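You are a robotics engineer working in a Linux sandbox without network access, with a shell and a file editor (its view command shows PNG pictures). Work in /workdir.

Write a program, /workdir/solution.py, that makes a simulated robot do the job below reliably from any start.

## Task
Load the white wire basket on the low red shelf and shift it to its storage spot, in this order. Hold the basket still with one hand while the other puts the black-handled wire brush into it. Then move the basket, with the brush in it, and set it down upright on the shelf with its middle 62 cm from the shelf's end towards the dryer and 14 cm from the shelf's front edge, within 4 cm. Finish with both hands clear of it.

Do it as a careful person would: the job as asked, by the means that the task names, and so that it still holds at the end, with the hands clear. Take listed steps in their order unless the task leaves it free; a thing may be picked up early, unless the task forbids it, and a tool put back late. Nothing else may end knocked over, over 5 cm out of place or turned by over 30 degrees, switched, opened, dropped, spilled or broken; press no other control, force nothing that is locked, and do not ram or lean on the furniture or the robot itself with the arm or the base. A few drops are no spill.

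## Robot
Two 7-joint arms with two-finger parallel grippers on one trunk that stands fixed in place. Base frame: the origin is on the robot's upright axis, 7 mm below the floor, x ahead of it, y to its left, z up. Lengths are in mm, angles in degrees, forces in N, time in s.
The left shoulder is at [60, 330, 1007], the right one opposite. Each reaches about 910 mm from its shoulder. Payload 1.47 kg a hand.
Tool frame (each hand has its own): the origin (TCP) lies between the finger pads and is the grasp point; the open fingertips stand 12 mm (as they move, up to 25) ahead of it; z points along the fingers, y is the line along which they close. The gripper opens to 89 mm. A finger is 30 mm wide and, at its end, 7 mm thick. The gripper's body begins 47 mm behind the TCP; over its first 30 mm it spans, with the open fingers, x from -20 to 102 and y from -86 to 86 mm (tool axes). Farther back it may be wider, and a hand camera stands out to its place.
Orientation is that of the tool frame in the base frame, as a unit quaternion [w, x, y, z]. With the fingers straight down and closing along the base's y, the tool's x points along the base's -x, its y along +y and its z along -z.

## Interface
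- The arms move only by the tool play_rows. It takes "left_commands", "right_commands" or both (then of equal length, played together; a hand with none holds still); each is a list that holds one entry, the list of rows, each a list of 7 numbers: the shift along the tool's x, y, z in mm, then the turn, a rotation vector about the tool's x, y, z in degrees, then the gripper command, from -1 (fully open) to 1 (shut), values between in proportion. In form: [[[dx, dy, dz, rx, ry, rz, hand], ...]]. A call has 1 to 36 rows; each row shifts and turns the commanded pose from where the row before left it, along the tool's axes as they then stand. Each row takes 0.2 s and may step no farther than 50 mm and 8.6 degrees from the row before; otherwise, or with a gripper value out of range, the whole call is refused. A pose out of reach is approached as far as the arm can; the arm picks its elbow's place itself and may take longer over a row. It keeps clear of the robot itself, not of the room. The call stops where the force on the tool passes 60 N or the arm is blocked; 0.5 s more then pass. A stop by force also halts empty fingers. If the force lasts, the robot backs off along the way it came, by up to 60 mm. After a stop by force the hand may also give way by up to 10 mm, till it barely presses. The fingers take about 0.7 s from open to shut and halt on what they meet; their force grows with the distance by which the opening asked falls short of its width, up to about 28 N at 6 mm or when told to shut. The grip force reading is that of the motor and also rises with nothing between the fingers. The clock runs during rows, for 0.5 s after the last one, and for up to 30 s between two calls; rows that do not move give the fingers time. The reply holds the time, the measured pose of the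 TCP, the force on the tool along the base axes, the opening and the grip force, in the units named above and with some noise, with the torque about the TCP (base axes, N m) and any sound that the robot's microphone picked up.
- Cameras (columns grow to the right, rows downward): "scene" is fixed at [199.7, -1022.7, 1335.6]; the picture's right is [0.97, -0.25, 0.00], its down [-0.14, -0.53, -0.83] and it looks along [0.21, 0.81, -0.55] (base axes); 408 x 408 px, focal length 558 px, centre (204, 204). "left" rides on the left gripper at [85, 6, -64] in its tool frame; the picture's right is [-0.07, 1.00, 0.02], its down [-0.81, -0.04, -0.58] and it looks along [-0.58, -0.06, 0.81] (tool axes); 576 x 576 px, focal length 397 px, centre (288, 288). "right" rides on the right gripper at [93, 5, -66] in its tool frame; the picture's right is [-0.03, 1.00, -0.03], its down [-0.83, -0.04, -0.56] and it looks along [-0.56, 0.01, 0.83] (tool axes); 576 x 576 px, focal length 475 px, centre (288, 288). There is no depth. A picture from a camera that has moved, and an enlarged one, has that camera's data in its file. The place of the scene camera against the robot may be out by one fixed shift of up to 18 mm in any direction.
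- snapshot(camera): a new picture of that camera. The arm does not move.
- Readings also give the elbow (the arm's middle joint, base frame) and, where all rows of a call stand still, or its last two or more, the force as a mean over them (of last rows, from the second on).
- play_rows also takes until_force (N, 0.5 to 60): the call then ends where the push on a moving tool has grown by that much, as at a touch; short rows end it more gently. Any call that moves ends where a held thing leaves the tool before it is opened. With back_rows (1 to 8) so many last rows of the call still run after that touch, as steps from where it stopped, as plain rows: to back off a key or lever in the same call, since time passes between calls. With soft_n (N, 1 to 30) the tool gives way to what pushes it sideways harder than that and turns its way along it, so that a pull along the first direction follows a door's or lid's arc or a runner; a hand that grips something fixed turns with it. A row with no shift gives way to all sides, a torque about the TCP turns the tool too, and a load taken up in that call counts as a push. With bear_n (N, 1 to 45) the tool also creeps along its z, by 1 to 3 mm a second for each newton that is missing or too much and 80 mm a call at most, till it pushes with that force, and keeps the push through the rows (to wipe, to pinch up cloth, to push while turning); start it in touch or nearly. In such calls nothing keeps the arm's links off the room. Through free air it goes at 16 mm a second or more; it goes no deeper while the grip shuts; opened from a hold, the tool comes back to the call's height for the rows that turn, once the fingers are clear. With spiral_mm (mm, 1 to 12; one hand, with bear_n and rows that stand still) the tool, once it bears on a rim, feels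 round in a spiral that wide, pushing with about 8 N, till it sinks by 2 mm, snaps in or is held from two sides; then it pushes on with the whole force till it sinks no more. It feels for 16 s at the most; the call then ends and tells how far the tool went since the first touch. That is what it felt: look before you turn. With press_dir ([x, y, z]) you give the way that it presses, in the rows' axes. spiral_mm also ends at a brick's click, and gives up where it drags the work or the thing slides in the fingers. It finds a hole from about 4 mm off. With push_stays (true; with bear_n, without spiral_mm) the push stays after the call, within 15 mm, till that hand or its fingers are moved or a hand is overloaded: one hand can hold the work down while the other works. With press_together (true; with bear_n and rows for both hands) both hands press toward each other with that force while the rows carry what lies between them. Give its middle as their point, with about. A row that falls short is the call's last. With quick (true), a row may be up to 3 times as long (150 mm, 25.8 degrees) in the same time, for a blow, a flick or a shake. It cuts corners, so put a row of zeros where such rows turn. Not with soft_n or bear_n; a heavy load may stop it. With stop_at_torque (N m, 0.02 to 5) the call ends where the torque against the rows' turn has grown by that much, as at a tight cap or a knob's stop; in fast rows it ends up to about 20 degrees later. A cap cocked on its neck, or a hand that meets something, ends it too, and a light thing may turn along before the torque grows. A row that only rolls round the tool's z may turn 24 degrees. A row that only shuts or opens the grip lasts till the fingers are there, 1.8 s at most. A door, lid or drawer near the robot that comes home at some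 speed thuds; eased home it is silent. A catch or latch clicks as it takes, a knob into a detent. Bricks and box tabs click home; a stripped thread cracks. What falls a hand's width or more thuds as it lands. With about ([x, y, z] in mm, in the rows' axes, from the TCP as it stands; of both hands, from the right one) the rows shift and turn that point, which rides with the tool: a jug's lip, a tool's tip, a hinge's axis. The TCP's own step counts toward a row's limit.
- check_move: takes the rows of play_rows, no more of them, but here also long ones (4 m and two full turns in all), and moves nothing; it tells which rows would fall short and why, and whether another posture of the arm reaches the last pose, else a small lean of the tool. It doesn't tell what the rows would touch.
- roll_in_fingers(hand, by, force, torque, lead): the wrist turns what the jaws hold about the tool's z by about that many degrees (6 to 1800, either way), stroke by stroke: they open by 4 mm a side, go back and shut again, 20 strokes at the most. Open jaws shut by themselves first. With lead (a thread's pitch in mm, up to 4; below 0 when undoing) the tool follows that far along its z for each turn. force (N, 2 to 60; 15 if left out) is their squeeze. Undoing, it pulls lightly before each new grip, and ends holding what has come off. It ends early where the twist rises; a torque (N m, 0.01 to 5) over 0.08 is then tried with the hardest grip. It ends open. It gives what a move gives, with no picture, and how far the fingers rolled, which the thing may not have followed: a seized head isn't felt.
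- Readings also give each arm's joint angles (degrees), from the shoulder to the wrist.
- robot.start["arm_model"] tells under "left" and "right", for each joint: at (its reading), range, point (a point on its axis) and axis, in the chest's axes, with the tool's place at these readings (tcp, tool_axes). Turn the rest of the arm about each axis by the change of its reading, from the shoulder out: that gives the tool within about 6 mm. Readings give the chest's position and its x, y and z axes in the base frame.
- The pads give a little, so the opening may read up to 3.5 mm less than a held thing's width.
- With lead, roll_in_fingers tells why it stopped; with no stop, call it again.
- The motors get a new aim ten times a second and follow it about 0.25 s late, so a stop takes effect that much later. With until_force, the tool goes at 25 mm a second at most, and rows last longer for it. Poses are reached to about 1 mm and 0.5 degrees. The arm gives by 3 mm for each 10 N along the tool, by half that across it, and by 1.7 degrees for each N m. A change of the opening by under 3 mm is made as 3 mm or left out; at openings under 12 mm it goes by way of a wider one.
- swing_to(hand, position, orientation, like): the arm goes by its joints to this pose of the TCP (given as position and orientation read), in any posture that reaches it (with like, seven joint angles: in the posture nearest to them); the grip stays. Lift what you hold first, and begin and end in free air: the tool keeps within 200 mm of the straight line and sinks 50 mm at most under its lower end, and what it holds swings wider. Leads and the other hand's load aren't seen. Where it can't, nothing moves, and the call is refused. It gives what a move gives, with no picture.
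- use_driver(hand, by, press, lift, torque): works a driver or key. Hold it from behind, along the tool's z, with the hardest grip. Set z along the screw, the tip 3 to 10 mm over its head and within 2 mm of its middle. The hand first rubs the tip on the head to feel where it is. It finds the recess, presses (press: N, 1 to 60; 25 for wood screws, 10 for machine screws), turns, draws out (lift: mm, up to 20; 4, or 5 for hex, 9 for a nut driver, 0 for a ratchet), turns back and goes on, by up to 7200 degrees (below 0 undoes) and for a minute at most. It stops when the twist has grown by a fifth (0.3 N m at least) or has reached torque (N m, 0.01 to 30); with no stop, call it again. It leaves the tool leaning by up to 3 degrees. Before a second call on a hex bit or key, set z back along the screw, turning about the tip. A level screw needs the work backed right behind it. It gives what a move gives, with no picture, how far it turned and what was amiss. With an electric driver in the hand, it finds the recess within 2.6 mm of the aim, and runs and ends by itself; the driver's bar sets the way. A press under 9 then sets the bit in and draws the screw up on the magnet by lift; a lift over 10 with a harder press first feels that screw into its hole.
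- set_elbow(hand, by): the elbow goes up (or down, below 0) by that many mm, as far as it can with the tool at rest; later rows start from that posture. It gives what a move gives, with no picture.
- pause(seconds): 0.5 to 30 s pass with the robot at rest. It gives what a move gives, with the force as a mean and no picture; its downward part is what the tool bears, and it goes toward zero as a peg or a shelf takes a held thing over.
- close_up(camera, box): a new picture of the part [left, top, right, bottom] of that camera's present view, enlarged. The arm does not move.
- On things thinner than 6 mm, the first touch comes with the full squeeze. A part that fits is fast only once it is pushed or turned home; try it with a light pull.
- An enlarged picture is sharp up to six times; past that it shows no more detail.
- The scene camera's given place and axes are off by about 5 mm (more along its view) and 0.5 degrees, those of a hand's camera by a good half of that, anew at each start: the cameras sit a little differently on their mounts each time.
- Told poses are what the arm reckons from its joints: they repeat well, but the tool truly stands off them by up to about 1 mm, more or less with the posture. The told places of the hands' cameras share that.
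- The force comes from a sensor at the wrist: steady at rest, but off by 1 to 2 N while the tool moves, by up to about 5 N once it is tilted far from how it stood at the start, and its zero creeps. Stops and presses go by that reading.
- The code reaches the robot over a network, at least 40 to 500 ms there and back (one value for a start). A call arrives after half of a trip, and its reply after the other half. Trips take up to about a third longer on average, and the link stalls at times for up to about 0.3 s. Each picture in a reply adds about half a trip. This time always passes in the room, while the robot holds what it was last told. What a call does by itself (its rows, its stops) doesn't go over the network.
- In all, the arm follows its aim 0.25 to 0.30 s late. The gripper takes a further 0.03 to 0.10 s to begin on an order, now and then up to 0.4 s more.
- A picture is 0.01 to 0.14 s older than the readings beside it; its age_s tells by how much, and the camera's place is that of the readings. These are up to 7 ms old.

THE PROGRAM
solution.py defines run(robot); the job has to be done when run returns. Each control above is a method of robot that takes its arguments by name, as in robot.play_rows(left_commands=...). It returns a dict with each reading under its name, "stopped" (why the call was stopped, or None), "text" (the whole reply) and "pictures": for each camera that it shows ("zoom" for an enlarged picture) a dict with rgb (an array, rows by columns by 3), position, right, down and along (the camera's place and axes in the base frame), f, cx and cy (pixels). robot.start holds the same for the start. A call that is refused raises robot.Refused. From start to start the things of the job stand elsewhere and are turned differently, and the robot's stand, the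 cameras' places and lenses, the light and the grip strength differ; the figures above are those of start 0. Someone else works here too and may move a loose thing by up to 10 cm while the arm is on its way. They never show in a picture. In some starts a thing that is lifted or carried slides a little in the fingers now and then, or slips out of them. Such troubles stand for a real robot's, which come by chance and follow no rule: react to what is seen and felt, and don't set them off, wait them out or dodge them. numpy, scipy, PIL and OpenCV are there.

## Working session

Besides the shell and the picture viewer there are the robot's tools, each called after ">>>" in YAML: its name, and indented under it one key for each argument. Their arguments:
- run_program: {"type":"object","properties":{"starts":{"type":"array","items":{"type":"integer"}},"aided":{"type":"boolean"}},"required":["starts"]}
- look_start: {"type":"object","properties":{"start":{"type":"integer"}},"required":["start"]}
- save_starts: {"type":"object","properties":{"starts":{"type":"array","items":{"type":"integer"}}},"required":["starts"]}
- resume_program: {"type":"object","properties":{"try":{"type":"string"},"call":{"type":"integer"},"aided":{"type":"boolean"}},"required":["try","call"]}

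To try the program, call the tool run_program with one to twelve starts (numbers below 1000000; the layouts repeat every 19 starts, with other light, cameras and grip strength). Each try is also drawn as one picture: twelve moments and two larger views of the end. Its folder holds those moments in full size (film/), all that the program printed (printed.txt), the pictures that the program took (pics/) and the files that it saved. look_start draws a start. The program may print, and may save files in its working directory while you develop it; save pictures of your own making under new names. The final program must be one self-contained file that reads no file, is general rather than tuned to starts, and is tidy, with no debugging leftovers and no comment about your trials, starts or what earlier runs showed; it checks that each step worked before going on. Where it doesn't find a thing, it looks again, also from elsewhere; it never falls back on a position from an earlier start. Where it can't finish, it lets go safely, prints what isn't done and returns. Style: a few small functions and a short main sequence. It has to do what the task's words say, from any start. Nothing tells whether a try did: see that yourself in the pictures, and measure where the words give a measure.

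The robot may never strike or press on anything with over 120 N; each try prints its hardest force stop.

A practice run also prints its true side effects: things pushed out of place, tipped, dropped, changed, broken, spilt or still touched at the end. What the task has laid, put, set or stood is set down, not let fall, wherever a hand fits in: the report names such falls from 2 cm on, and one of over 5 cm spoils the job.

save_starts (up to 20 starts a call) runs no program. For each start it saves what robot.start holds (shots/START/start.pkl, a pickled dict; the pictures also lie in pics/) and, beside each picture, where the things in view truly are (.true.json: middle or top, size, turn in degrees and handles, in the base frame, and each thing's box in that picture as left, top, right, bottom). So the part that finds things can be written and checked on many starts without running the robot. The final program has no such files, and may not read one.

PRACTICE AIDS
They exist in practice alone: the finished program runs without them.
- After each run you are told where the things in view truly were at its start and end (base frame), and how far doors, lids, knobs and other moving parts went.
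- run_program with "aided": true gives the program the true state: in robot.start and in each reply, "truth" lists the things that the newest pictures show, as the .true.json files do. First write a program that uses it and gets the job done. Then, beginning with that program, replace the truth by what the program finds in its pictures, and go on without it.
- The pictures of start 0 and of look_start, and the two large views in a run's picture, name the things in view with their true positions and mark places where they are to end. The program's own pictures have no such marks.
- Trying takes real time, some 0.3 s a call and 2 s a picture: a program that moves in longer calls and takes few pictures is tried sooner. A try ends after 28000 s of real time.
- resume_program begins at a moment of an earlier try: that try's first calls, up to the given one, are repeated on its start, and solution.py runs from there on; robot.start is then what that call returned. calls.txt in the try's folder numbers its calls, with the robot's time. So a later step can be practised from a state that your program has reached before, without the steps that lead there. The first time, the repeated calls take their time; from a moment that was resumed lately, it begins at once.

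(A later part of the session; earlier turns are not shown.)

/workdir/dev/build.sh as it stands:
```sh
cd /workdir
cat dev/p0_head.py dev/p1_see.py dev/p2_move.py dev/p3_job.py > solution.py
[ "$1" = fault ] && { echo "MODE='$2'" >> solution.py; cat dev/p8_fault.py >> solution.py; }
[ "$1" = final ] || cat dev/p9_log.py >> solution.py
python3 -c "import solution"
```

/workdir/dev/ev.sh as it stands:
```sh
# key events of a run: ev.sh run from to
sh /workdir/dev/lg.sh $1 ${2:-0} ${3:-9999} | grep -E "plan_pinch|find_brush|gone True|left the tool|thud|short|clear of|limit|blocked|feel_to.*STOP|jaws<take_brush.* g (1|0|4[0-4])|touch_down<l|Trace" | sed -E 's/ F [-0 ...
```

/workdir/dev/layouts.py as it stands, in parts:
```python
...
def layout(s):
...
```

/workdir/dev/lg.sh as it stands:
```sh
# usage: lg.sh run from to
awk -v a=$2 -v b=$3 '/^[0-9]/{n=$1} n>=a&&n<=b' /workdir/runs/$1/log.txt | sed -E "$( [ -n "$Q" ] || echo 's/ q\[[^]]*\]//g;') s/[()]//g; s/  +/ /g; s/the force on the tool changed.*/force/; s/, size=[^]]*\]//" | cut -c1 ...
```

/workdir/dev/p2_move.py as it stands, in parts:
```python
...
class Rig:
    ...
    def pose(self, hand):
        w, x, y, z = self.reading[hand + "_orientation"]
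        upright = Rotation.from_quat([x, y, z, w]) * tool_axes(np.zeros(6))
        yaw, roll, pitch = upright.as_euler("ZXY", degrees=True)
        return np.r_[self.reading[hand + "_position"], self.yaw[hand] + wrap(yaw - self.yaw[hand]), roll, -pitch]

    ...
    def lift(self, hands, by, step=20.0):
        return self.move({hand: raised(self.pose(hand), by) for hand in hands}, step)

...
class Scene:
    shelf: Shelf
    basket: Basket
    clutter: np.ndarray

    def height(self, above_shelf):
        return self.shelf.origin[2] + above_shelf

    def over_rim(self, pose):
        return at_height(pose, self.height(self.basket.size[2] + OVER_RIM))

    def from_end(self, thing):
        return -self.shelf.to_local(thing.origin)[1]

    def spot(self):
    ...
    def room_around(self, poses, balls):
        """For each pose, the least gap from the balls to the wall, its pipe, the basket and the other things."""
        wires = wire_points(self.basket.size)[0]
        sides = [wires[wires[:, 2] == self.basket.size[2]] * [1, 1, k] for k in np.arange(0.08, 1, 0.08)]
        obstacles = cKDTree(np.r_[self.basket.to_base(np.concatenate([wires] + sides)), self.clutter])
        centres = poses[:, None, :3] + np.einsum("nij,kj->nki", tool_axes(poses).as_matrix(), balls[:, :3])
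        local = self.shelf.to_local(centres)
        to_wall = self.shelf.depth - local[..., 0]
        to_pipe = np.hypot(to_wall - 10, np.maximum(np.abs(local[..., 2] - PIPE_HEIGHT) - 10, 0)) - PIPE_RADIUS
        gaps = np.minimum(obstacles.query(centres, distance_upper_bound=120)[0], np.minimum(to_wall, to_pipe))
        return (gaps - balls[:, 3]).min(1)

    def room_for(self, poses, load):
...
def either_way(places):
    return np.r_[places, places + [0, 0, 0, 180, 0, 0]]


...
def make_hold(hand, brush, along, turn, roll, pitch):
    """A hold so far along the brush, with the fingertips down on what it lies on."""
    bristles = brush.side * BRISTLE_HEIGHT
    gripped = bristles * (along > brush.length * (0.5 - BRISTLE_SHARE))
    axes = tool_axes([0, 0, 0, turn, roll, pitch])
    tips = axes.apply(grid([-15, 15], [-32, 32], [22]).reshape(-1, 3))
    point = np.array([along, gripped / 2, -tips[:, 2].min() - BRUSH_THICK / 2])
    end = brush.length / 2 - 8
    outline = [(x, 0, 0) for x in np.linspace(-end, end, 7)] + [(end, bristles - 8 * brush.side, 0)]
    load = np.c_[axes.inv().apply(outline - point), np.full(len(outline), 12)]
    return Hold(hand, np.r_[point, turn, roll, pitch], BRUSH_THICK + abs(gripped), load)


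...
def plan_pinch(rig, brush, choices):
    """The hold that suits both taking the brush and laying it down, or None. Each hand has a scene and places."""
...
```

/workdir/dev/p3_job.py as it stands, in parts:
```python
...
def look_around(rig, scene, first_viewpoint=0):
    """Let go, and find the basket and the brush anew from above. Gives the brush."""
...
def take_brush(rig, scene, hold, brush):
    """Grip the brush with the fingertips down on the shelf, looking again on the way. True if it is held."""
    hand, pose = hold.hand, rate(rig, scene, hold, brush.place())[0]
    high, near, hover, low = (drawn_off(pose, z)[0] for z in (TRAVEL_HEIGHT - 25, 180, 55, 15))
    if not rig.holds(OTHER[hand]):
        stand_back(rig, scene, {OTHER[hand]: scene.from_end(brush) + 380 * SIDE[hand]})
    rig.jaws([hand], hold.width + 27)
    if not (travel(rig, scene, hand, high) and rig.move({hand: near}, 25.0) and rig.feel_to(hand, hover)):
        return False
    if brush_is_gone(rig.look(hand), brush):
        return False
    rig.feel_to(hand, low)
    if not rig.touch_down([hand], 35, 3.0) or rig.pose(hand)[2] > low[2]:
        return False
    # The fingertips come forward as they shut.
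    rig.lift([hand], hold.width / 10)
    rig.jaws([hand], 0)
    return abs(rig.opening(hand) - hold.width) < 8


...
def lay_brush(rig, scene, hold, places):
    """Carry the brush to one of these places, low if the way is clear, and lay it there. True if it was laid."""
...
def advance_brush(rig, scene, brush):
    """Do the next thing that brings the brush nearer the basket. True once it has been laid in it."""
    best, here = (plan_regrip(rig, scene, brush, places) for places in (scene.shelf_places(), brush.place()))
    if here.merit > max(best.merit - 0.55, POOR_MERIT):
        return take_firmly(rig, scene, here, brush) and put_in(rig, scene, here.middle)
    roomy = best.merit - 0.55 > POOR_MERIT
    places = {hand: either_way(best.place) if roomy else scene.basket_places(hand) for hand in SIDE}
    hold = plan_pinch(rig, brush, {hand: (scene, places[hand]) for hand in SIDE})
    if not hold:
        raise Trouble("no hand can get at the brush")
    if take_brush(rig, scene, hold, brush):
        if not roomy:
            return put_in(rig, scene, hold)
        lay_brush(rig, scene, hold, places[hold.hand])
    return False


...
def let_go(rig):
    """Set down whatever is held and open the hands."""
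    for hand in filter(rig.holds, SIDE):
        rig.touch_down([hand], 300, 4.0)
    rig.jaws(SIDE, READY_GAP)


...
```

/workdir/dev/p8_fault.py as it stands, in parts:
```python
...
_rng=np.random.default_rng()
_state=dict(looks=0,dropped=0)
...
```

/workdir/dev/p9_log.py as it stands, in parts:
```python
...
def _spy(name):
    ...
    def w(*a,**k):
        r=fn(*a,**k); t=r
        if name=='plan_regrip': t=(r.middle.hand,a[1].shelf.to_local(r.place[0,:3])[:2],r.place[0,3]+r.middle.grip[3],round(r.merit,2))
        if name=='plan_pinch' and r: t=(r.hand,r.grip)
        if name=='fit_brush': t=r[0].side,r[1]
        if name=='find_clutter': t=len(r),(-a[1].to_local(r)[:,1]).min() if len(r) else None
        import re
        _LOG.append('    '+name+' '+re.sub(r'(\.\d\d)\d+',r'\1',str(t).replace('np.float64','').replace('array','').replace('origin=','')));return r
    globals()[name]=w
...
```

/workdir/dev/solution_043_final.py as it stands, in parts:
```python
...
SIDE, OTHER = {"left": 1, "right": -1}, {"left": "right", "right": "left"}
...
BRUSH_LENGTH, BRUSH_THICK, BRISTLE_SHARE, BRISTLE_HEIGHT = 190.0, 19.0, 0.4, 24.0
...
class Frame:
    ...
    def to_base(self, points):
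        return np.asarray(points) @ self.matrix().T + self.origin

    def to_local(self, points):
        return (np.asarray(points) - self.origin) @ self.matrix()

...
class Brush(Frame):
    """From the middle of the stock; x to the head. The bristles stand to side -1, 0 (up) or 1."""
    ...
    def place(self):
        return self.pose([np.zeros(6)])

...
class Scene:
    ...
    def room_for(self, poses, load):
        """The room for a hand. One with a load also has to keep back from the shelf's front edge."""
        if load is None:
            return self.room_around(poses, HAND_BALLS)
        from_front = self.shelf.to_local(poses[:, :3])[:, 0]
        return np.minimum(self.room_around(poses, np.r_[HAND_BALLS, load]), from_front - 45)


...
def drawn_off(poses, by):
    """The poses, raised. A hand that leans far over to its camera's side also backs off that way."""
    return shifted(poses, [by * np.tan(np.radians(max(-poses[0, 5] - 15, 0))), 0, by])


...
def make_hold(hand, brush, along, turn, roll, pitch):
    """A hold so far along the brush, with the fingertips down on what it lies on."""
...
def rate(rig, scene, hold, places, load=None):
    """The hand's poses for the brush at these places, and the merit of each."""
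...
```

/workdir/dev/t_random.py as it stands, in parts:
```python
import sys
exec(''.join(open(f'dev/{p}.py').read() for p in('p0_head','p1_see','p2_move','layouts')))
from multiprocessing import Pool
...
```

View /workdir/runs/043_start1012/film.png

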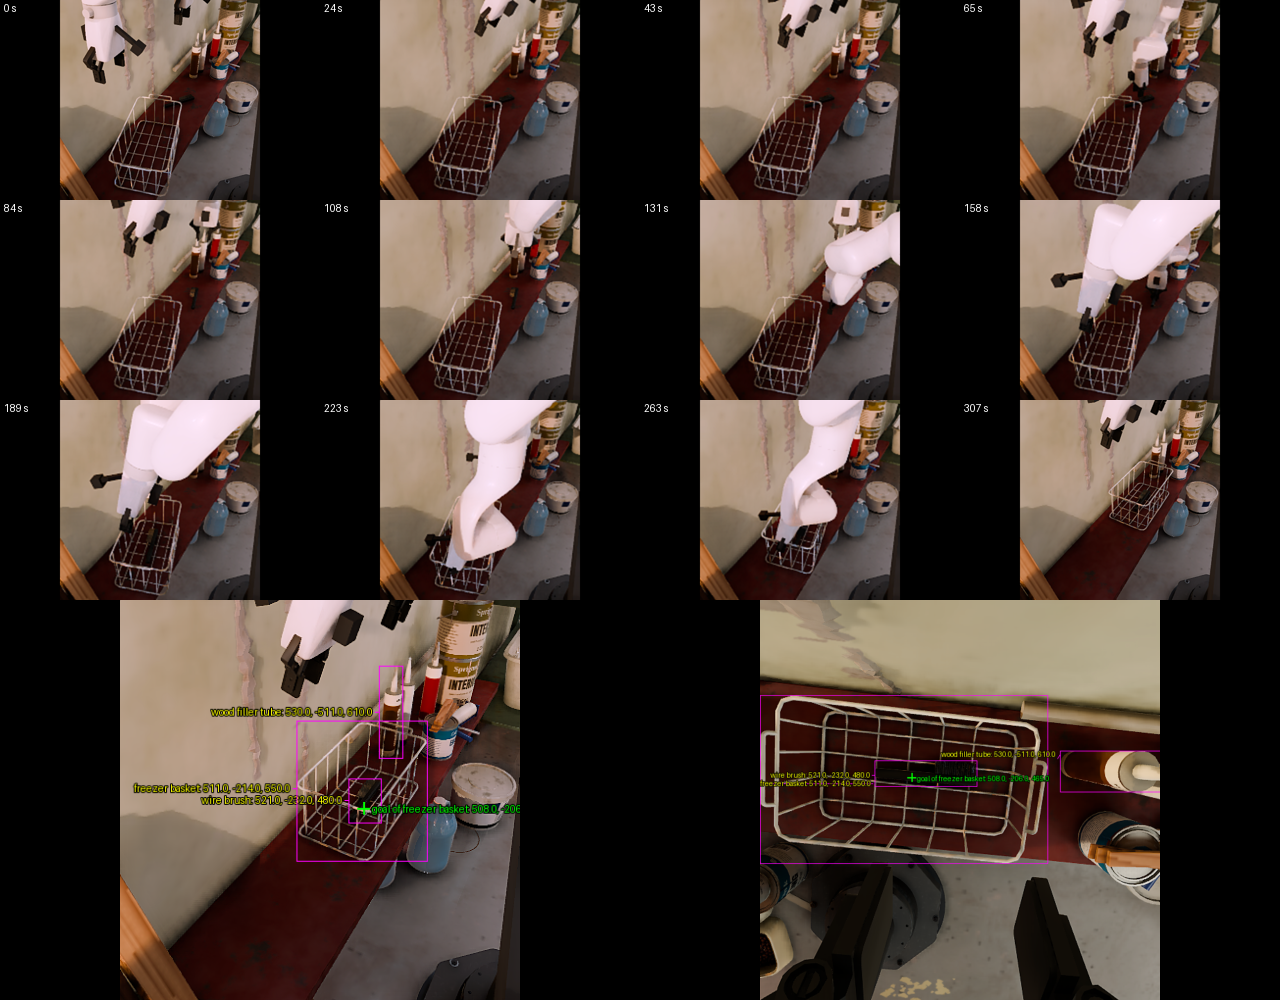

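```bash
cd /workdir && cat > /tmp/t.py <<'EOF'
exec(''.join(open(f'dev/{p}.py').read() for p in('p0_head','p1_see','p2_move','layouts')))
rig,sc,_=layout(1); S=sc.shelf
def best(Br,turns,rolls,pitches):
    o=[]
    for g in product((-12,-35,-65,50),turns,rolls,pitches):
        H=make_hold('right',Br,*g); P=rate(rig,sc,H,Br.place())[0]
        o.append((round(sc.room_for(np.concatenate([drawn_off(P,25*k) for k in range(7)]),None).min()),g))
    return max(o)
for x,a in((205,-90),(215,-103),(218,-112),(214,-82),(230,-90),(245,90)):
    Br=Brush(S.to_base([x,-680,9.5]),S.yaw+a,188,1); r=[]
    for PIPE_RADIUS in(16,-20): r.append(best(Br,(0,180),(-24,24),(-15,0,15,30)))
    PIPE_RADIUS=16; r.append(best(Br,(-20,20,160,200),(-24,24),(-15,0,15,30))); r.append(best(Br,(0,180),(-32,32),(-15,0,15,30)))
    print(x,a,r)
print([ (s,layout(s)[1].shelf.to_local(layout(s)[2].origin)[0].round()) for s in range(19)].__repr__().replace('np.float64',''))
EOF
python3 /tmp/t.py
```

```text
205 -90 [(3, (-12, 180, -24, 0)), (29, (-12, 0, 24, 0)), (10, (-12, 160, -24, 30)), (10, (-12, 180, -32, 15))]
215 -103 [(-4, (50, 180, -24, 30)), (22, (50, 180, -24, 30)), (0, (50, 160, -24, 15)), (0, (50, 180, -32, 30))]
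218 -112 [(4, (50, 180, -24, 30)), (30, (50, 180, -24, 30)), (6, (50, 160, -24, 30)), (5, (50, 180, -32, 30))]
214 -82 [(2, (-65, 0, 24, 0)), (25, (-35, 0, 24, 15)), (8, (-65, 20, 24, 15)), (10, (-65, 0, 32, 0))]
230 -90 [(-21, (50, 180, -24, 0)), (4, (-12, 180, -24, 0)), (-15, (-12, 160, -24, 30)), (-15, (-12, 180, -32, 15))]
245 90 [(-21, (-12, 180, 24, 0)), (1, (50, 180, 24, 0)), (-18, (50, 200, 24, 30)), (-18, (50, 180, 32, 15))]
[(0, (120.0)), (1, (106.0)), (2, (116.0)), (3, (73.0)), (4, (142.0)), (5, (155.0)), (6, (209.0)), (7, (103.0)), (8, (136.0)), (9, (77.0)), (10, (112.0)), (11, (104.0)), (12, (69.0)), (13, (71.0)), (14, (111.0)), (15, (148.0)), (16, (141.0)), (17, (106.0)), (18, (92.0))]
```

```bash
cd /workdir && python3 - <<'EOF'
def sub(p,a,b):
    s=open(p).read(); assert s.count(a)==1,(p,a,s.count(a)); open(p,'w').write(s.replace(a,b))
sub('dev/p2_move.py','''    clutter: np.ndarray

''','''    clutter: np.ndarray
    piped: bool = True

''')
sub('dev/p2_move.py','''        gaps = np.minimum(obstacles.query(centres, distance_upper_bound=120)[0], np.minimum(to_wall, to_pipe))
        return (gaps - balls[:, 3]).min(1)
''','''        gaps = [obstacles.query(centres, distance_upper_bound=120)[0], to_wall] + [to_pipe] * self.piped
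        return (np.min(gaps, axis=0) - balls[:, 3]).min(1)
''')
sub('dev/p3_job.py','''    hold = plan_pinch(rig, brush, {hand: (scene, places[hand]) for hand in SIDE})
    if not hold:
''','''    # The pipe runs along only a part of the wall, so a hold that it might block is still worth a gentle try.
    hold = (plan_pinch(rig, brush, {hand: (scene, places[hand]) for hand in SIDE})
            or plan_pinch(rig, brush, {hand: (replace(scene, piped=False), places[hand]) for hand in SIDE}))
    if not hold:
''')
open('dev/p8_fault.py','a').write('''_lb=load_basket
def load_basket(rig,scene):
    if 'wall' in MODE and not _state.get('w'):
        _state['w']=1; b=look_around(rig,scene); sc=replace(scene,piped=False)
        pl=either_way(scene.shelf.pose([[_rng.uniform(212,226),-660,9.5,90+_rng.uniform(-8,8),0,0]]))
        h=plan_pinch(rig,b,dict.fromkeys(SIDE,(sc,pl))); take_brush(rig,sc,h,b) and lay_brush(rig,sc,h,pl); let_go(rig)
    return _lb(rig,scene)
''')
EOF
sh dev/build.sh fault wall
```

```text
(no output)
```

>>> run_program:
  starts: [0,16,10,3]
  aided: true

```text
start 0: the program ran to its end; ended at 321 s after 152 calls; force stops 0; side effects: none; picture: runs/045_start0/film.png
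truly, at the start (base frame, mm): wire brush middle [474.0, -263.0, 486.0], turned 79.0 degrees; freezer basket middle [483.0, 119.0, 562.0], turned -170.0 degrees; low red shelf top [500.0, -369.0, 477.0], turned -3.0 degrees; wood filler tube middle [547.0, -462.0, 621.0], turned -49.0 degrees; stir stick middle [417.0, -558.0, 614.0], turned 2.0 degrees; stir stick middle [410.0, -550.0, 598.0], turned -6.0 degrees; painters caulk tube middle [555.0, -590.0, 621.0], turned -106.0 degrees
truly, at the end (base frame, mm): wire brush middle [487.0, -162.0, 492.0], turned 109.0 degrees; freezer basket middle [518.0, -142.0, 562.0], turned 177.0 degrees; low red shelf top [500.0, -369.0, 477.0], turned -3.0 degrees; wood filler tube middle [547.0, -462.0, 621.0], turned -49.0 degrees
truly, parts that move: caulking gun trigger turns from 0 (shut) to 20 (open) degrees: -0 at the start, -0 to -0 on the way, -0 at the end
The right hand lost its hold at 73 s.
Done: the basket stands at its storage spot with the brush in it.

start 16: the program ran to its end; ended at 514 s after 258 calls; force stops 0; side effects: none; picture: runs/045_start16/film.png
truly, at the start (base frame, mm): wire brush middle [586.0, -80.0, 489.0], turned -94.0 degrees; freezer basket middle [520.0, 275.0, 564.0], turned 27.0 degrees; low red shelf top [592.0, -258.0, 480.0], turned 6.0 degrees
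truly, at the end (base frame, mm): wire brush middle [528.0, -89.0, 495.0], turned -85.0 degrees; freezer basket middle [572.0, -44.0, 564.0], turned 6.0 degrees; low red shelf top [592.0, -258.0, 480.0], turned 6.0 degrees
truly, parts that move: caulking gun trigger turns from 0 (shut) to 20 (open) degrees: -0 at the start, -0 to -0 on the way, -0 at the end
The left hand lost its hold at 135 s.
The left hand lost its hold at 210 s.
The right hand lost its hold at 308 s.
The left hand lost its hold at 385 s.
The brush fell into the basket and could not be laid down anew.
Done: the basket stands at its storage spot with the brush in it.

start 10: the program ran to its end; ended at 354 s after 175 calls; force stops 0; side effects: none; picture: runs/045_start10/film.png
truly, at the start (base frame, mm): wire brush middle [455.0, -332.0, 471.0], turned -89.0 degrees; freezer basket middle [506.0, 118.0, 547.0], turned -6.0 degrees; low red shelf top [464.0, -400.0, 462.0], turned -6.0 degrees
truly, at the end (base frame, mm): wire brush middle [494.0, -215.0, 477.0], turned -75.0 degrees; freezer basket middle [486.0, -185.0, 547.0], turned -6.0 degrees; low red shelf top [464.0, -400.0, 462.0], turned -6.0 degrees
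truly, parts that move: caulking gun trigger turns from 0 (shut) to 20 (open) degrees: -0 at the start, -0 to -0 on the way, -0 at the end
The left hand lost its hold at 170 s.
Done: the basket stands at its storage spot with the brush in it.

start 3: the program ran to its end; ended at 357 s after 180 calls; force stops 0; side effects: none; picture: runs/045_start3/film.png
truly, at the start (base frame, mm): wire brush middle [530.0, -63.0, 480.0], turned -1.0 degrees; freezer basket middle [523.0, 271.0, 556.0], turned 180.0 degrees; low red shelf top [611.0, -270.0, 471.0], turned 4.0 degrees; wood filler tube middle [706.0, -358.0, 625.0], turned -121.0 degrees; painters caulk tube middle [678.0, -451.0, 625.0], turned -49.0 degrees
truly, at the end (base frame, mm): wire brush middle [612.0, -55.0, 486.0], turned -87.0 degrees; freezer basket middle [602.0, -55.0, 556.0], turned -176.0 degrees; wood filler tube middle [706.0, -358.0, 625.0], turned -121.0 degrees
Done: the basket stands at its storage spot with the brush in it.
```

```bash
cd /workdir && for s in 0 16 10 3; do echo "#### $s"; sh dev/ev.sh 045_start$s | grep -v "touch_down<l" | sed -E 's/: the held thing.*/ LOST/; s/, length.*//' | head -$([ $s = 16 ] && echo 34 || echo 12); done
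```

```text
#### 0
 find_brush Brush[ 484.8, -268.4, 487.5], yaw=78.54
 plan_pinch 'right', [-12. , 0. , 23.6, 0. , -24. , 0. ]
35 t71.7 jaws<take_brush |r 483 -279 515 a 79 -24 -0 g 11.2
36 t72.8 rise_to<travel |r 481 -280 527 a 78 -24 -0 g 0.0 STOP row 1 right hand LOST
 find_brush Brush[ 507.7, -271.2, 487.5], yaw=79.54
 plan_pinch 'right', [-12. , 0. , 12.5, 180. , 0. , 0. ]
57 t121.0 jaws<take_brush |r 505 -284 503 a -100 0 -0 g 18.2
 find_brush Brush[ 456.8, -260.2, 487.5], yaw=116.85
82 t178.6 jaws<take_brush |l 412 -199 505 a 117 -0 -27 g 43.2
93 t203.0 jaws<take_brush |r 466 -276 506 a -63 0 -15 g 18.2
 find_brush Brush[473.8, 111.7, 487.5], yaw=119.53
 find_brush Brush[ 497.9, -160.5, 487.5], yaw=109.66
#### 16
 find_brush Brush[572.2, -74.3, 487.6], yaw=-93.95
 plan_pinch 'right', [-12. , 0. , 23.6, 0. , 24. , 0. ]
32 t61.6 jaws<take_brush |r 576 -61 521 a -94 25 0 g 0.0 STOP row 1 right hand LOST
 find_brush Brush[586.8, -73.2, 487.6], yaw=-99.44
53 t106.6 jaws<take_brush |r 587 -148 508 a -99 -0 -27 g 42.8
64 t128.7 jaws<take_brush |l 589 -54 508 a 80 -0 -15 g 17.7
67 t134.9 rise_to<travel |l 588 -53 638 a 81 -0 -15 g 0.0 STOP row 6 left hand LOST
 find_brush Brush[582.7, -71.5, 487.6], yaw=-94.91
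89 t181.5 jaws<take_brush |r 588 -146 509 a -95 -0 -27 g 42.8
100 t203.7 jaws<take_brush |l 584 -52 508 a 85 0 -15 g 17.7
103 t210.5 rise_to<travel |l 584 -51 682 a 85 0 -15 g 0.0 STOP row 8 left hand LOST
 find_brush Brush[577.2, -66. , 487.6], yaw=-90.43
 plan_pinch 'right', [-12. , 0. , 12.5, 0. , 0. , 0. ]
125 t256.3 jaws<take_brush |r 577 -54 506 a -90 -0 -0 g 18.0
 find_brush Brush[522.2, -86.7, 487.6], yaw=-98.35
150 t305.5 jaws<take_brush |r 523 -162 508 a -98 -0 -27 g 42.8
151 t307.5 lift |r 524 -163 527 a -98 0 -27 g 0.0 STOP row 3 right hand LOST
 find_brush Brush[515.3, -85. , 487.6], yaw=-100.06
172 t353.3 jaws<take_brush |r 515 -161 508 a -100 -0 -27 g 42.8
183 t375.2 jaws<take_brush |l 518 -67 508 a 80 0 -15 g 17.7
187 t385.4 travel<travel |l 502 279 745 a 97 -0 -16 g 0.0 STOP row 11 left hand LOST
 find_brush Brush[492.3, 220.4, 487.6], yaw=-64.93
 plan_pinch 'left', [-35. , 0. , 23.6, 180. , 24. , 0. ]
216 t440.9 jaws<take_brush |l 482 252 526 a 115 24 0 g 0.0
 find_brush Brush[477.7, 217.5, 487.6], yaw=-63.77
 plan_pinch None
 find_brush Brush[512.1, -84.1, 487.6], yaw=-84.71
#### 10
 find_brush Brush[ 441.7, -331.2, 476.9], yaw=-89.12
 plan_pinch 'right', [-12. , 0. , 23.6, 180. , -24. , 0. ]
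33 t66.2 jaws<take_brush |r 445 -319 503 a 91 -25 0 g 0.0 STOP row 1 right hand LOST
 find_brush Brush[ 454.6, -331.1, 476.9], yaw=-97.41
 plan_pinch 'right', [-12. , 0. , 12.5, 180. , 0. , 0. ]
55 t113.7 jaws<take_brush |r 457 -320 488 a 83 0 -0 g 18.0
 find_brush Brush[ 422. , -316. , 476.9], yaw=-80.89
81 t167.9 jaws<take_brush |l 408 -233 493 a 99 0 -27 g 18.0
82 t169.5 lift |l 408 -233 509 a 99 0 -27 g 0.0 STOP row 3 left hand LOST
 find_brush Brush[ 424.7, -315.8, 476.9], yaw=-83.16
103 t220.3 jaws<take_brush |l 414 -233 492 a 97 0 -27 g 18.0
114 t243.8 jaws<take_brush |r 423 -308 490 a -83 -0 -15 g 18.0
#### 3
 find_brush Brush[537.5, -77.4, 483.6], yaw=-1.36
 plan_pinch 'right', [-12. , 0. , 23.6, 0. , -24. , 0. ]
34 t66.7 jaws<take_brush |r 529 -75 512 a -2 -24 0 g 0.0
 find_brush Brush[539.6, -78.6, 483.6], yaw=-5.12
 plan_pinch 'right', [-12. , 0. , 12.5, 0. , 0. , 0. ]
58 t113.2 jaws<take_brush |r 528 -77 496 a -5 -0 -0 g 18.0
 find_brush Brush[555.3, -80.8, 483.6], yaw=-86.02
 plan_pinch 'right', [-12. , 0. , 12.5, 0. , 0. , 0. ]
84 t167.0 jaws<take_brush |r 554 -68 496 a -86 0 0 g 18.0
 find_brush Brush[555.5, -89.6, 483.6], yaw=-86.17
109 t219.8 jaws<take_brush |r 573 -163 499 a -86 0 -27 g 43.2
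120 t243.7 jaws<take_brush |l 554 -71 500 a 94 0 -15 g 18.0
```

```bash
cd /workdir && python3 - <<'EOF'
def sub(p,a,b):
    s=open(p).read(); assert s.count(a)==1,(p,a,s.count(a)); open(p,'w').write(s.replace(a,b))
sub('dev/p2_move.py','''    point = np.array([along, gripped / 2, -tips[:, 2].min() - BRUSH_THICK / 2])
''','''    point = np.array([along, gripped / 2 - 0.8 * tips[:, 1].mean(), -tips[:, 2].min() - BRUSH_THICK / 2])
''')
sub('dev/p3_job.py','''    # The fingertips come forward as they shut.
    rig.lift([hand], hold.width / 10)
''','''    # The fingertips come forward as they shut, but in a rolled hand the lower one also rises.
    rig.lift([hand], hold.width / 10 - abs(pose[4]) / 4)
''')
EOF
sh dev/build.sh fault wall; python3 dev/test_plan.py 2>&1 | cut -d'|' -f2 | sed -n '7p;13p'; for d in runs/0{26,38,39,42}*/; do awk '/plan_pinch \(/{p=$0} /jaws<take_brush/&&p!=""&&!/ g 4[5-7]\./{gsub(/[][(),]/," ",p); split(p,a," "); if(a[7]+0!=0){match($0,/ g [0-9.]+/); printf "%s/%s:%s ",a[7],a[8],substr($0,RSTART+3,RLENGTH-3)}; p=""}' $d/log.txt; done
```

```text
 r [-12. -24.  15.] y52>90 rm19 path 7 True
 r [-12.  16.   0.] y13>101 rm39 path 37 True
-24./15.:19.0 16./0.:19.8 -8./0.:18.9 -16./-15.:20.0 -16./-15.:20.0 -8./30.:18.3 -8./30.:18.0 16./0.:19.5 8./0.:17.9 
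```

>>> run_program:
  starts: [0,35,10,3,6]
  aided: true

```text
start 0: the program crashed; ended at 68 s after 33 calls; force stops 0; side effects: none; picture: runs/046_start0/film.png
truly, at the start (base frame, mm): wire brush middle [474.0, -263.0, 486.0], turned 79.0 degrees; freezer basket middle [483.0, 119.0, 562.0], turned -170.0 degrees; low red shelf top [500.0, -369.0, 477.0], turned -3.0 degrees; wood filler tube middle [547.0, -462.0, 621.0], turned -49.0 degrees; stir stick middle [417.0, -558.0, 614.0], turned 2.0 degrees; stir stick middle [410.0, -550.0, 598.0], turned -6.0 degrees; painters caulk tube middle [555.0, -590.0, 621.0], turned -106.0 degrees
truly, at the end (base frame, mm): wire brush middle [474.0, -263.0, 486.0], turned 79.0 degrees; freezer basket middle [483.0, 119.0, 562.0], turned -170.0 degrees; low red shelf top [500.0, -369.0, 477.0], turned -3.0 degrees; wood filler tube middle [547.0, -462.0, 621.0], turned -49.0 degrees; enamel paint can middle [414.0, -530.0, 536.0], turned -83.0 degrees; stir stick middle [410.0, -550.0, 598.0], turned -6.0 degrees; stir stick middle [417.0, -558.0, 614.0], turned 2.0 degrees; painters caulk tube middle [555.0, -590.0, 621.0], turned -106.0 degrees
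Traceback (most recent call last):
  File "solution.py", line 1061, in run
    try: _run(_Proxy(robot))
         ~~~~^^^^^^^^^^^^^^^
  File "solution.py", line 982, in run
    load_basket(rig, scene)
    ~~~~~~~~~~~^^^^^^^^^^^^
  File "solution.py", line 1020, in load_basket
    h=plan_pinch(rig,b,dict.fromkeys(SIDE,(sc,pl))); take_brush(rig,sc,h,b) and lay_brush(rig,sc,h,pl); let_go(rig)
                                                     ~~~~~~~~~~^^^^^^^^^^^^
  File "solution.py", line 841, in take_brush
    rig.lift([hand], hold.width / 10 - abs(pose[4]) / 4)
                                           ~~~~^^^
IndexError: index 4 is out of bounds for axis 0 with size 1

start 35: the program crashed; ended at 59 s after 30 calls; force stops 0; side effects: none; picture: runs/046_start35/film.png
truly, at the start (base frame, mm): wire brush middle [586.0, -80.0, 489.0], turned -94.0 degrees; freezer basket middle [520.0, 275.0, 564.0], turned 27.0 degrees; low red shelf top [592.0, -258.0, 480.0], turned 6.0 degrees
truly, at the end (base frame, mm): wire brush middle [586.0, -80.0, 489.0], turned -94.0 degrees; freezer basket middle [520.0, 275.0, 564.0], turned 27.0 degrees; low red shelf top [592.0, -258.0, 480.0], turned 6.0 degrees; enamel paint can middle [533.0, -430.0, 540.0], turned -74.0 degrees; wood filler tube middle [650.0, -421.0, 631.0], turned -100.0 degrees; stir stick middle [531.0, -450.0, 602.0], turned 3.0 degrees; stir stick middle [536.0, -454.0, 608.0], turned 7.0 degrees; stir stick middle [540.0, -457.0, 618.0], turned 12.0 degrees; washer fluid jug middle [562.0, -276.0, 180.0], turned -116.0 degrees; painters caulk tube middle [639.0, -498.0, 631.0], turned -65.0 degrees
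Traceback (most recent call last):
  File "solution.py", line 1061, in run
    try: _run(_Proxy(robot))
         ~~~~^^^^^^^^^^^^^^^
  File "solution.py", line 982, in run
    load_basket(rig, scene)
    ~~~~~~~~~~~^^^^^^^^^^^^
  File "solution.py", line 1020, in load_basket
    h=plan_pinch(rig,b,dict.fromkeys(SIDE,(sc,pl))); take_brush(rig,sc,h,b) and lay_brush(rig,sc,h,pl); let_go(rig)
                                                     ~~~~~~~~~~^^^^^^^^^^^^
  File "solution.py", line 841, in take_brush
    rig.lift([hand], hold.width / 10 - abs(pose[4]) / 4)
                                           ~~~~^^^
IndexError: index 4 is out of bounds for axis 0 with size 1

start 10: the program crashed; ended at 58 s after 31 calls; force stops 0; side effects: none; picture: runs/046_start10/film.png
truly, at the start (base frame, mm): wire brush middle [455.0, -332.0, 471.0], turned -89.0 degrees; freezer basket middle [506.0, 118.0, 547.0], turned -6.0 degrees; low red shelf top [464.0, -400.0, 462.0], turned -6.0 degrees
truly, at the end (base frame, mm): wire brush middle [455.0, -332.0, 471.0], turned -89.0 degrees; freezer basket middle [506.0, 118.0, 547.0], turned -6.0 degrees; low red shelf top [464.0, -400.0, 462.0], turned -6.0 degrees; wood filler tube middle [538.0, -496.0, 601.0], turned -67.0 degrees; enamel paint can middle [370.0, -557.0, 520.0], turned -86.0 degrees; stir stick middle [371.0, -585.0, 595.0], turned -1.0 degrees; painters caulk tube middle [458.0, -654.0, 601.0], turned -130.0 degrees; washer fluid jug middle [399.0, -434.0, 152.0], turned -124.0 degrees; fire stop tube middle [452.0, -739.0, 601.0], turned -142.0 degrees
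truly, parts that move: caulking gun trigger turns from 0 (shut) to 20 (open) degrees: -0 at the start, -0 to -0 on the way, -0 at the end
Traceback (most recent call last):
  File "solution.py", line 1061, in run
    try: _run(_Proxy(robot))
         ~~~~^^^^^^^^^^^^^^^
  File "solution.py", line 982, in run
    load_basket(rig, scene)
    ~~~~~~~~~~~^^^^^^^^^^^^
  File "solution.py", line 1020, in load_basket
    h=plan_pinch(rig,b,dict.fromkeys(SIDE,(sc,pl))); take_brush(rig,sc,h,b) and lay_brush(rig,sc,h,pl); let_go(rig)
                                                     ~~~~~~~~~~^^^^^^^^^^^^
  File "solution.py", line 841, in take_brush
    rig.lift([hand], hold.width / 10 - abs(pose[4]) / 4)
                                           ~~~~^^^
IndexError: index 4 is out of bounds for axis 0 with size 1

start 3: the program crashed; ended at 61 s after 30 calls; force stops 0; side effects: none; picture: runs/046_start3/film.png
truly, at the start (base frame, mm): wire brush middle [530.0, -63.0, 480.0], turned -1.0 degrees; freezer basket middle [523.0, 271.0, 556.0], turned 180.0 degrees; low red shelf top [611.0, -270.0, 471.0], turned 4.0 degrees; wood filler tube middle [706.0, -358.0, 625.0], turned -121.0 degrees; painters caulk tube middle [678.0, -451.0, 625.0], turned -49.0 degrees
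truly, at the end (base frame, mm): wire brush middle [530.0, -63.0, 480.0], turned -1.0 degrees; freezer basket middle [523.0, 271.0, 556.0], turned 180.0 degrees; wood filler tube middle [706.0, -358.0, 625.0], turned -121.0 degrees; enamel paint can middle [544.0, -439.0, 529.0], turned -76.0 degrees; painters caulk tube middle [678.0, -451.0, 625.0], turned -49.0 degrees
Traceback (most recent call last):
  File "solution.py", line 1061, in run
    try: _run(_Proxy(robot))
         ~~~~^^^^^^^^^^^^^^^
  File "solution.py", line 982, in run
    load_basket(rig, scene)
    ~~~~~~~~~~~^^^^^^^^^^^^
  File "solution.py", line 1020, in load_basket
    h=plan_pinch(rig,b,dict.fromkeys(SIDE,(sc,pl))); take_brush(rig,sc,h,b) and lay_brush(rig,sc,h,pl); let_go(rig)
                                                     ~~~~~~~~~~^^^^^^^^^^^^
  File "solution.py", line 841, in take_brush
    rig.lift([hand], hold.width / 10 - abs(pose[4]) / 4)
                                           ~~~~^^^
IndexError: index 4 is out of bounds for axis 0 with size 1

start 6: the program crashed; ended at 71 s after 36 calls; force stops 0; side effects: none; picture: runs/046_start6/film.png
truly, at the start (base frame, mm): wire brush middle [655.0, -206.0, 480.0], turned 52.0 degrees; freezer basket middle [612.0, 215.0, 555.0], turned 175.0 degrees; low red shelf top [595.0, -305.0, 471.0], turned 0.0 degrees; wood filler tube middle [652.0, -398.0, 614.0], turned -105.0 degrees
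truly, at the end (base frame, mm): wire brush middle [655.0, -206.0, 480.0], turned 52.0 degrees; freezer basket middle [612.0, 215.0, 555.0], turned 175.0 degrees; low red shelf top [595.0, -305.0, 471.0], turned 0.0 degrees; wood filler tube middle [652.0, -398.0, 614.0], turned -105.0 degrees; enamel paint can middle [518.0, -470.0, 530.0], turned -80.0 degrees; stir stick middle [515.0, -490.0, 591.0], turned -3.0 degrees; stir stick middle [519.0, -494.0, 597.0], turned 1.0 degrees; stir stick middle [523.0, -498.0, 607.0], turned 6.0 degrees
truly, parts that move: caulking gun trigger turns from 0 (shut) to 20 (open) degrees: -0 at the start, -0 to -0 on the way, -0 at the end
Traceback (most recent call last):
  File "solution.py", line 1061, in run
    try: _run(_Proxy(robot))
         ~~~~^^^^^^^^^^^^^^^
  File "solution.py", line 982, in run
    load_basket(rig, scene)
    ~~~~~~~~~~~^^^^^^^^^^^^
  File "solution.py", line 1020, in load_basket
    h=plan_pinch(rig,b,dict.fromkeys(SIDE,(sc,pl))); take_brush(rig,sc,h,b) and lay_brush(rig,sc,h,pl); let_go(rig)
                                                     ~~~~~~~~~~^^^^^^^^^^^^
  File "solution.py", line 841, in take_brush
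    rig.lift([hand], hold.width / 10 - abs(pose[4]) / 4)
                                           ~~~~^^^
IndexError: index 4 is out of bounds for axis 0 with size 1
```

```bash
cd /workdir && grep -n "abs(pose\[4\])" dev/p3_job.py; cat dev/build.sh; wc -l dev/p*.py; sh dev/build.sh final >/dev/null 2>&1; diff solution.py dev/solution_043_final.py
```

```text
104:    rig.lift([hand], hold.width / 10 - abs(pose[4]) / 4)
cd /workdir
cat dev/p0_head.py dev/p1_see.py dev/p2_move.py dev/p3_job.py > solution.py
[ "$1" = fault ] && { echo "MODE='$2'" >> solution.py; cat dev/p8_fault.py >> solution.py; }
[ "$1" = final ] || cat dev/p9_log.py >> solution.py
python3 -c "import solution"
   91 dev/p0_head.py
  287 dev/p1_see.py
  359 dev/p2_move.py
  252 dev/p3_job.py
   31 dev/p8_fault.py
   16 dev/p8_watch.py
   43 dev/p9_log.py
 1079 total
556d555
<     piped: bool = True
603,604c602,603
<         gaps = [obstacles.query(centres, distance_upper_bound=120)[0], to_wall] + [to_pipe] * self.piped
<         return (np.min(gaps, axis=0) - balls[:, 3]).min(1)
---
>         gaps = np.minimum(obstacles.query(centres, distance_upper_bound=120)[0], np.minimum(to_wall, to_pipe))
>         return (gaps - balls[:, 3]).min(1)
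656c655
<     point = np.array([along, gripped / 2 - 0.8 * tips[:, 1].mean(), -tips[:, 2].min() - BRUSH_THICK / 2])
---
>     point = np.array([along, gripped / 2, -tips[:, 2].min() - BRUSH_THICK / 2])
840,841c839,840
<     # The fingertips come forward as they shut, but in a rolled hand the lower one also rises.
<     rig.lift([hand], hold.width / 10 - abs(pose[4]) / 4)
---
>     # The fingertips come forward as they shut.
>     rig.lift([hand], hold.width / 10)
900,902c899
<     # The pipe runs along only a part of the wall, so a hold that it might block is still worth a gentle try.
<     hold = (plan_pinch(rig, brush, {hand: (scene, places[hand]) for hand in SIDE})
<             or plan_pinch(rig, brush, {hand: (replace(scene, piped=False), places[hand]) for hand in SIDE}))
---
>     hold = plan_pinch(rig, brush, {hand: (scene, places[hand]) for hand in SIDE})
```

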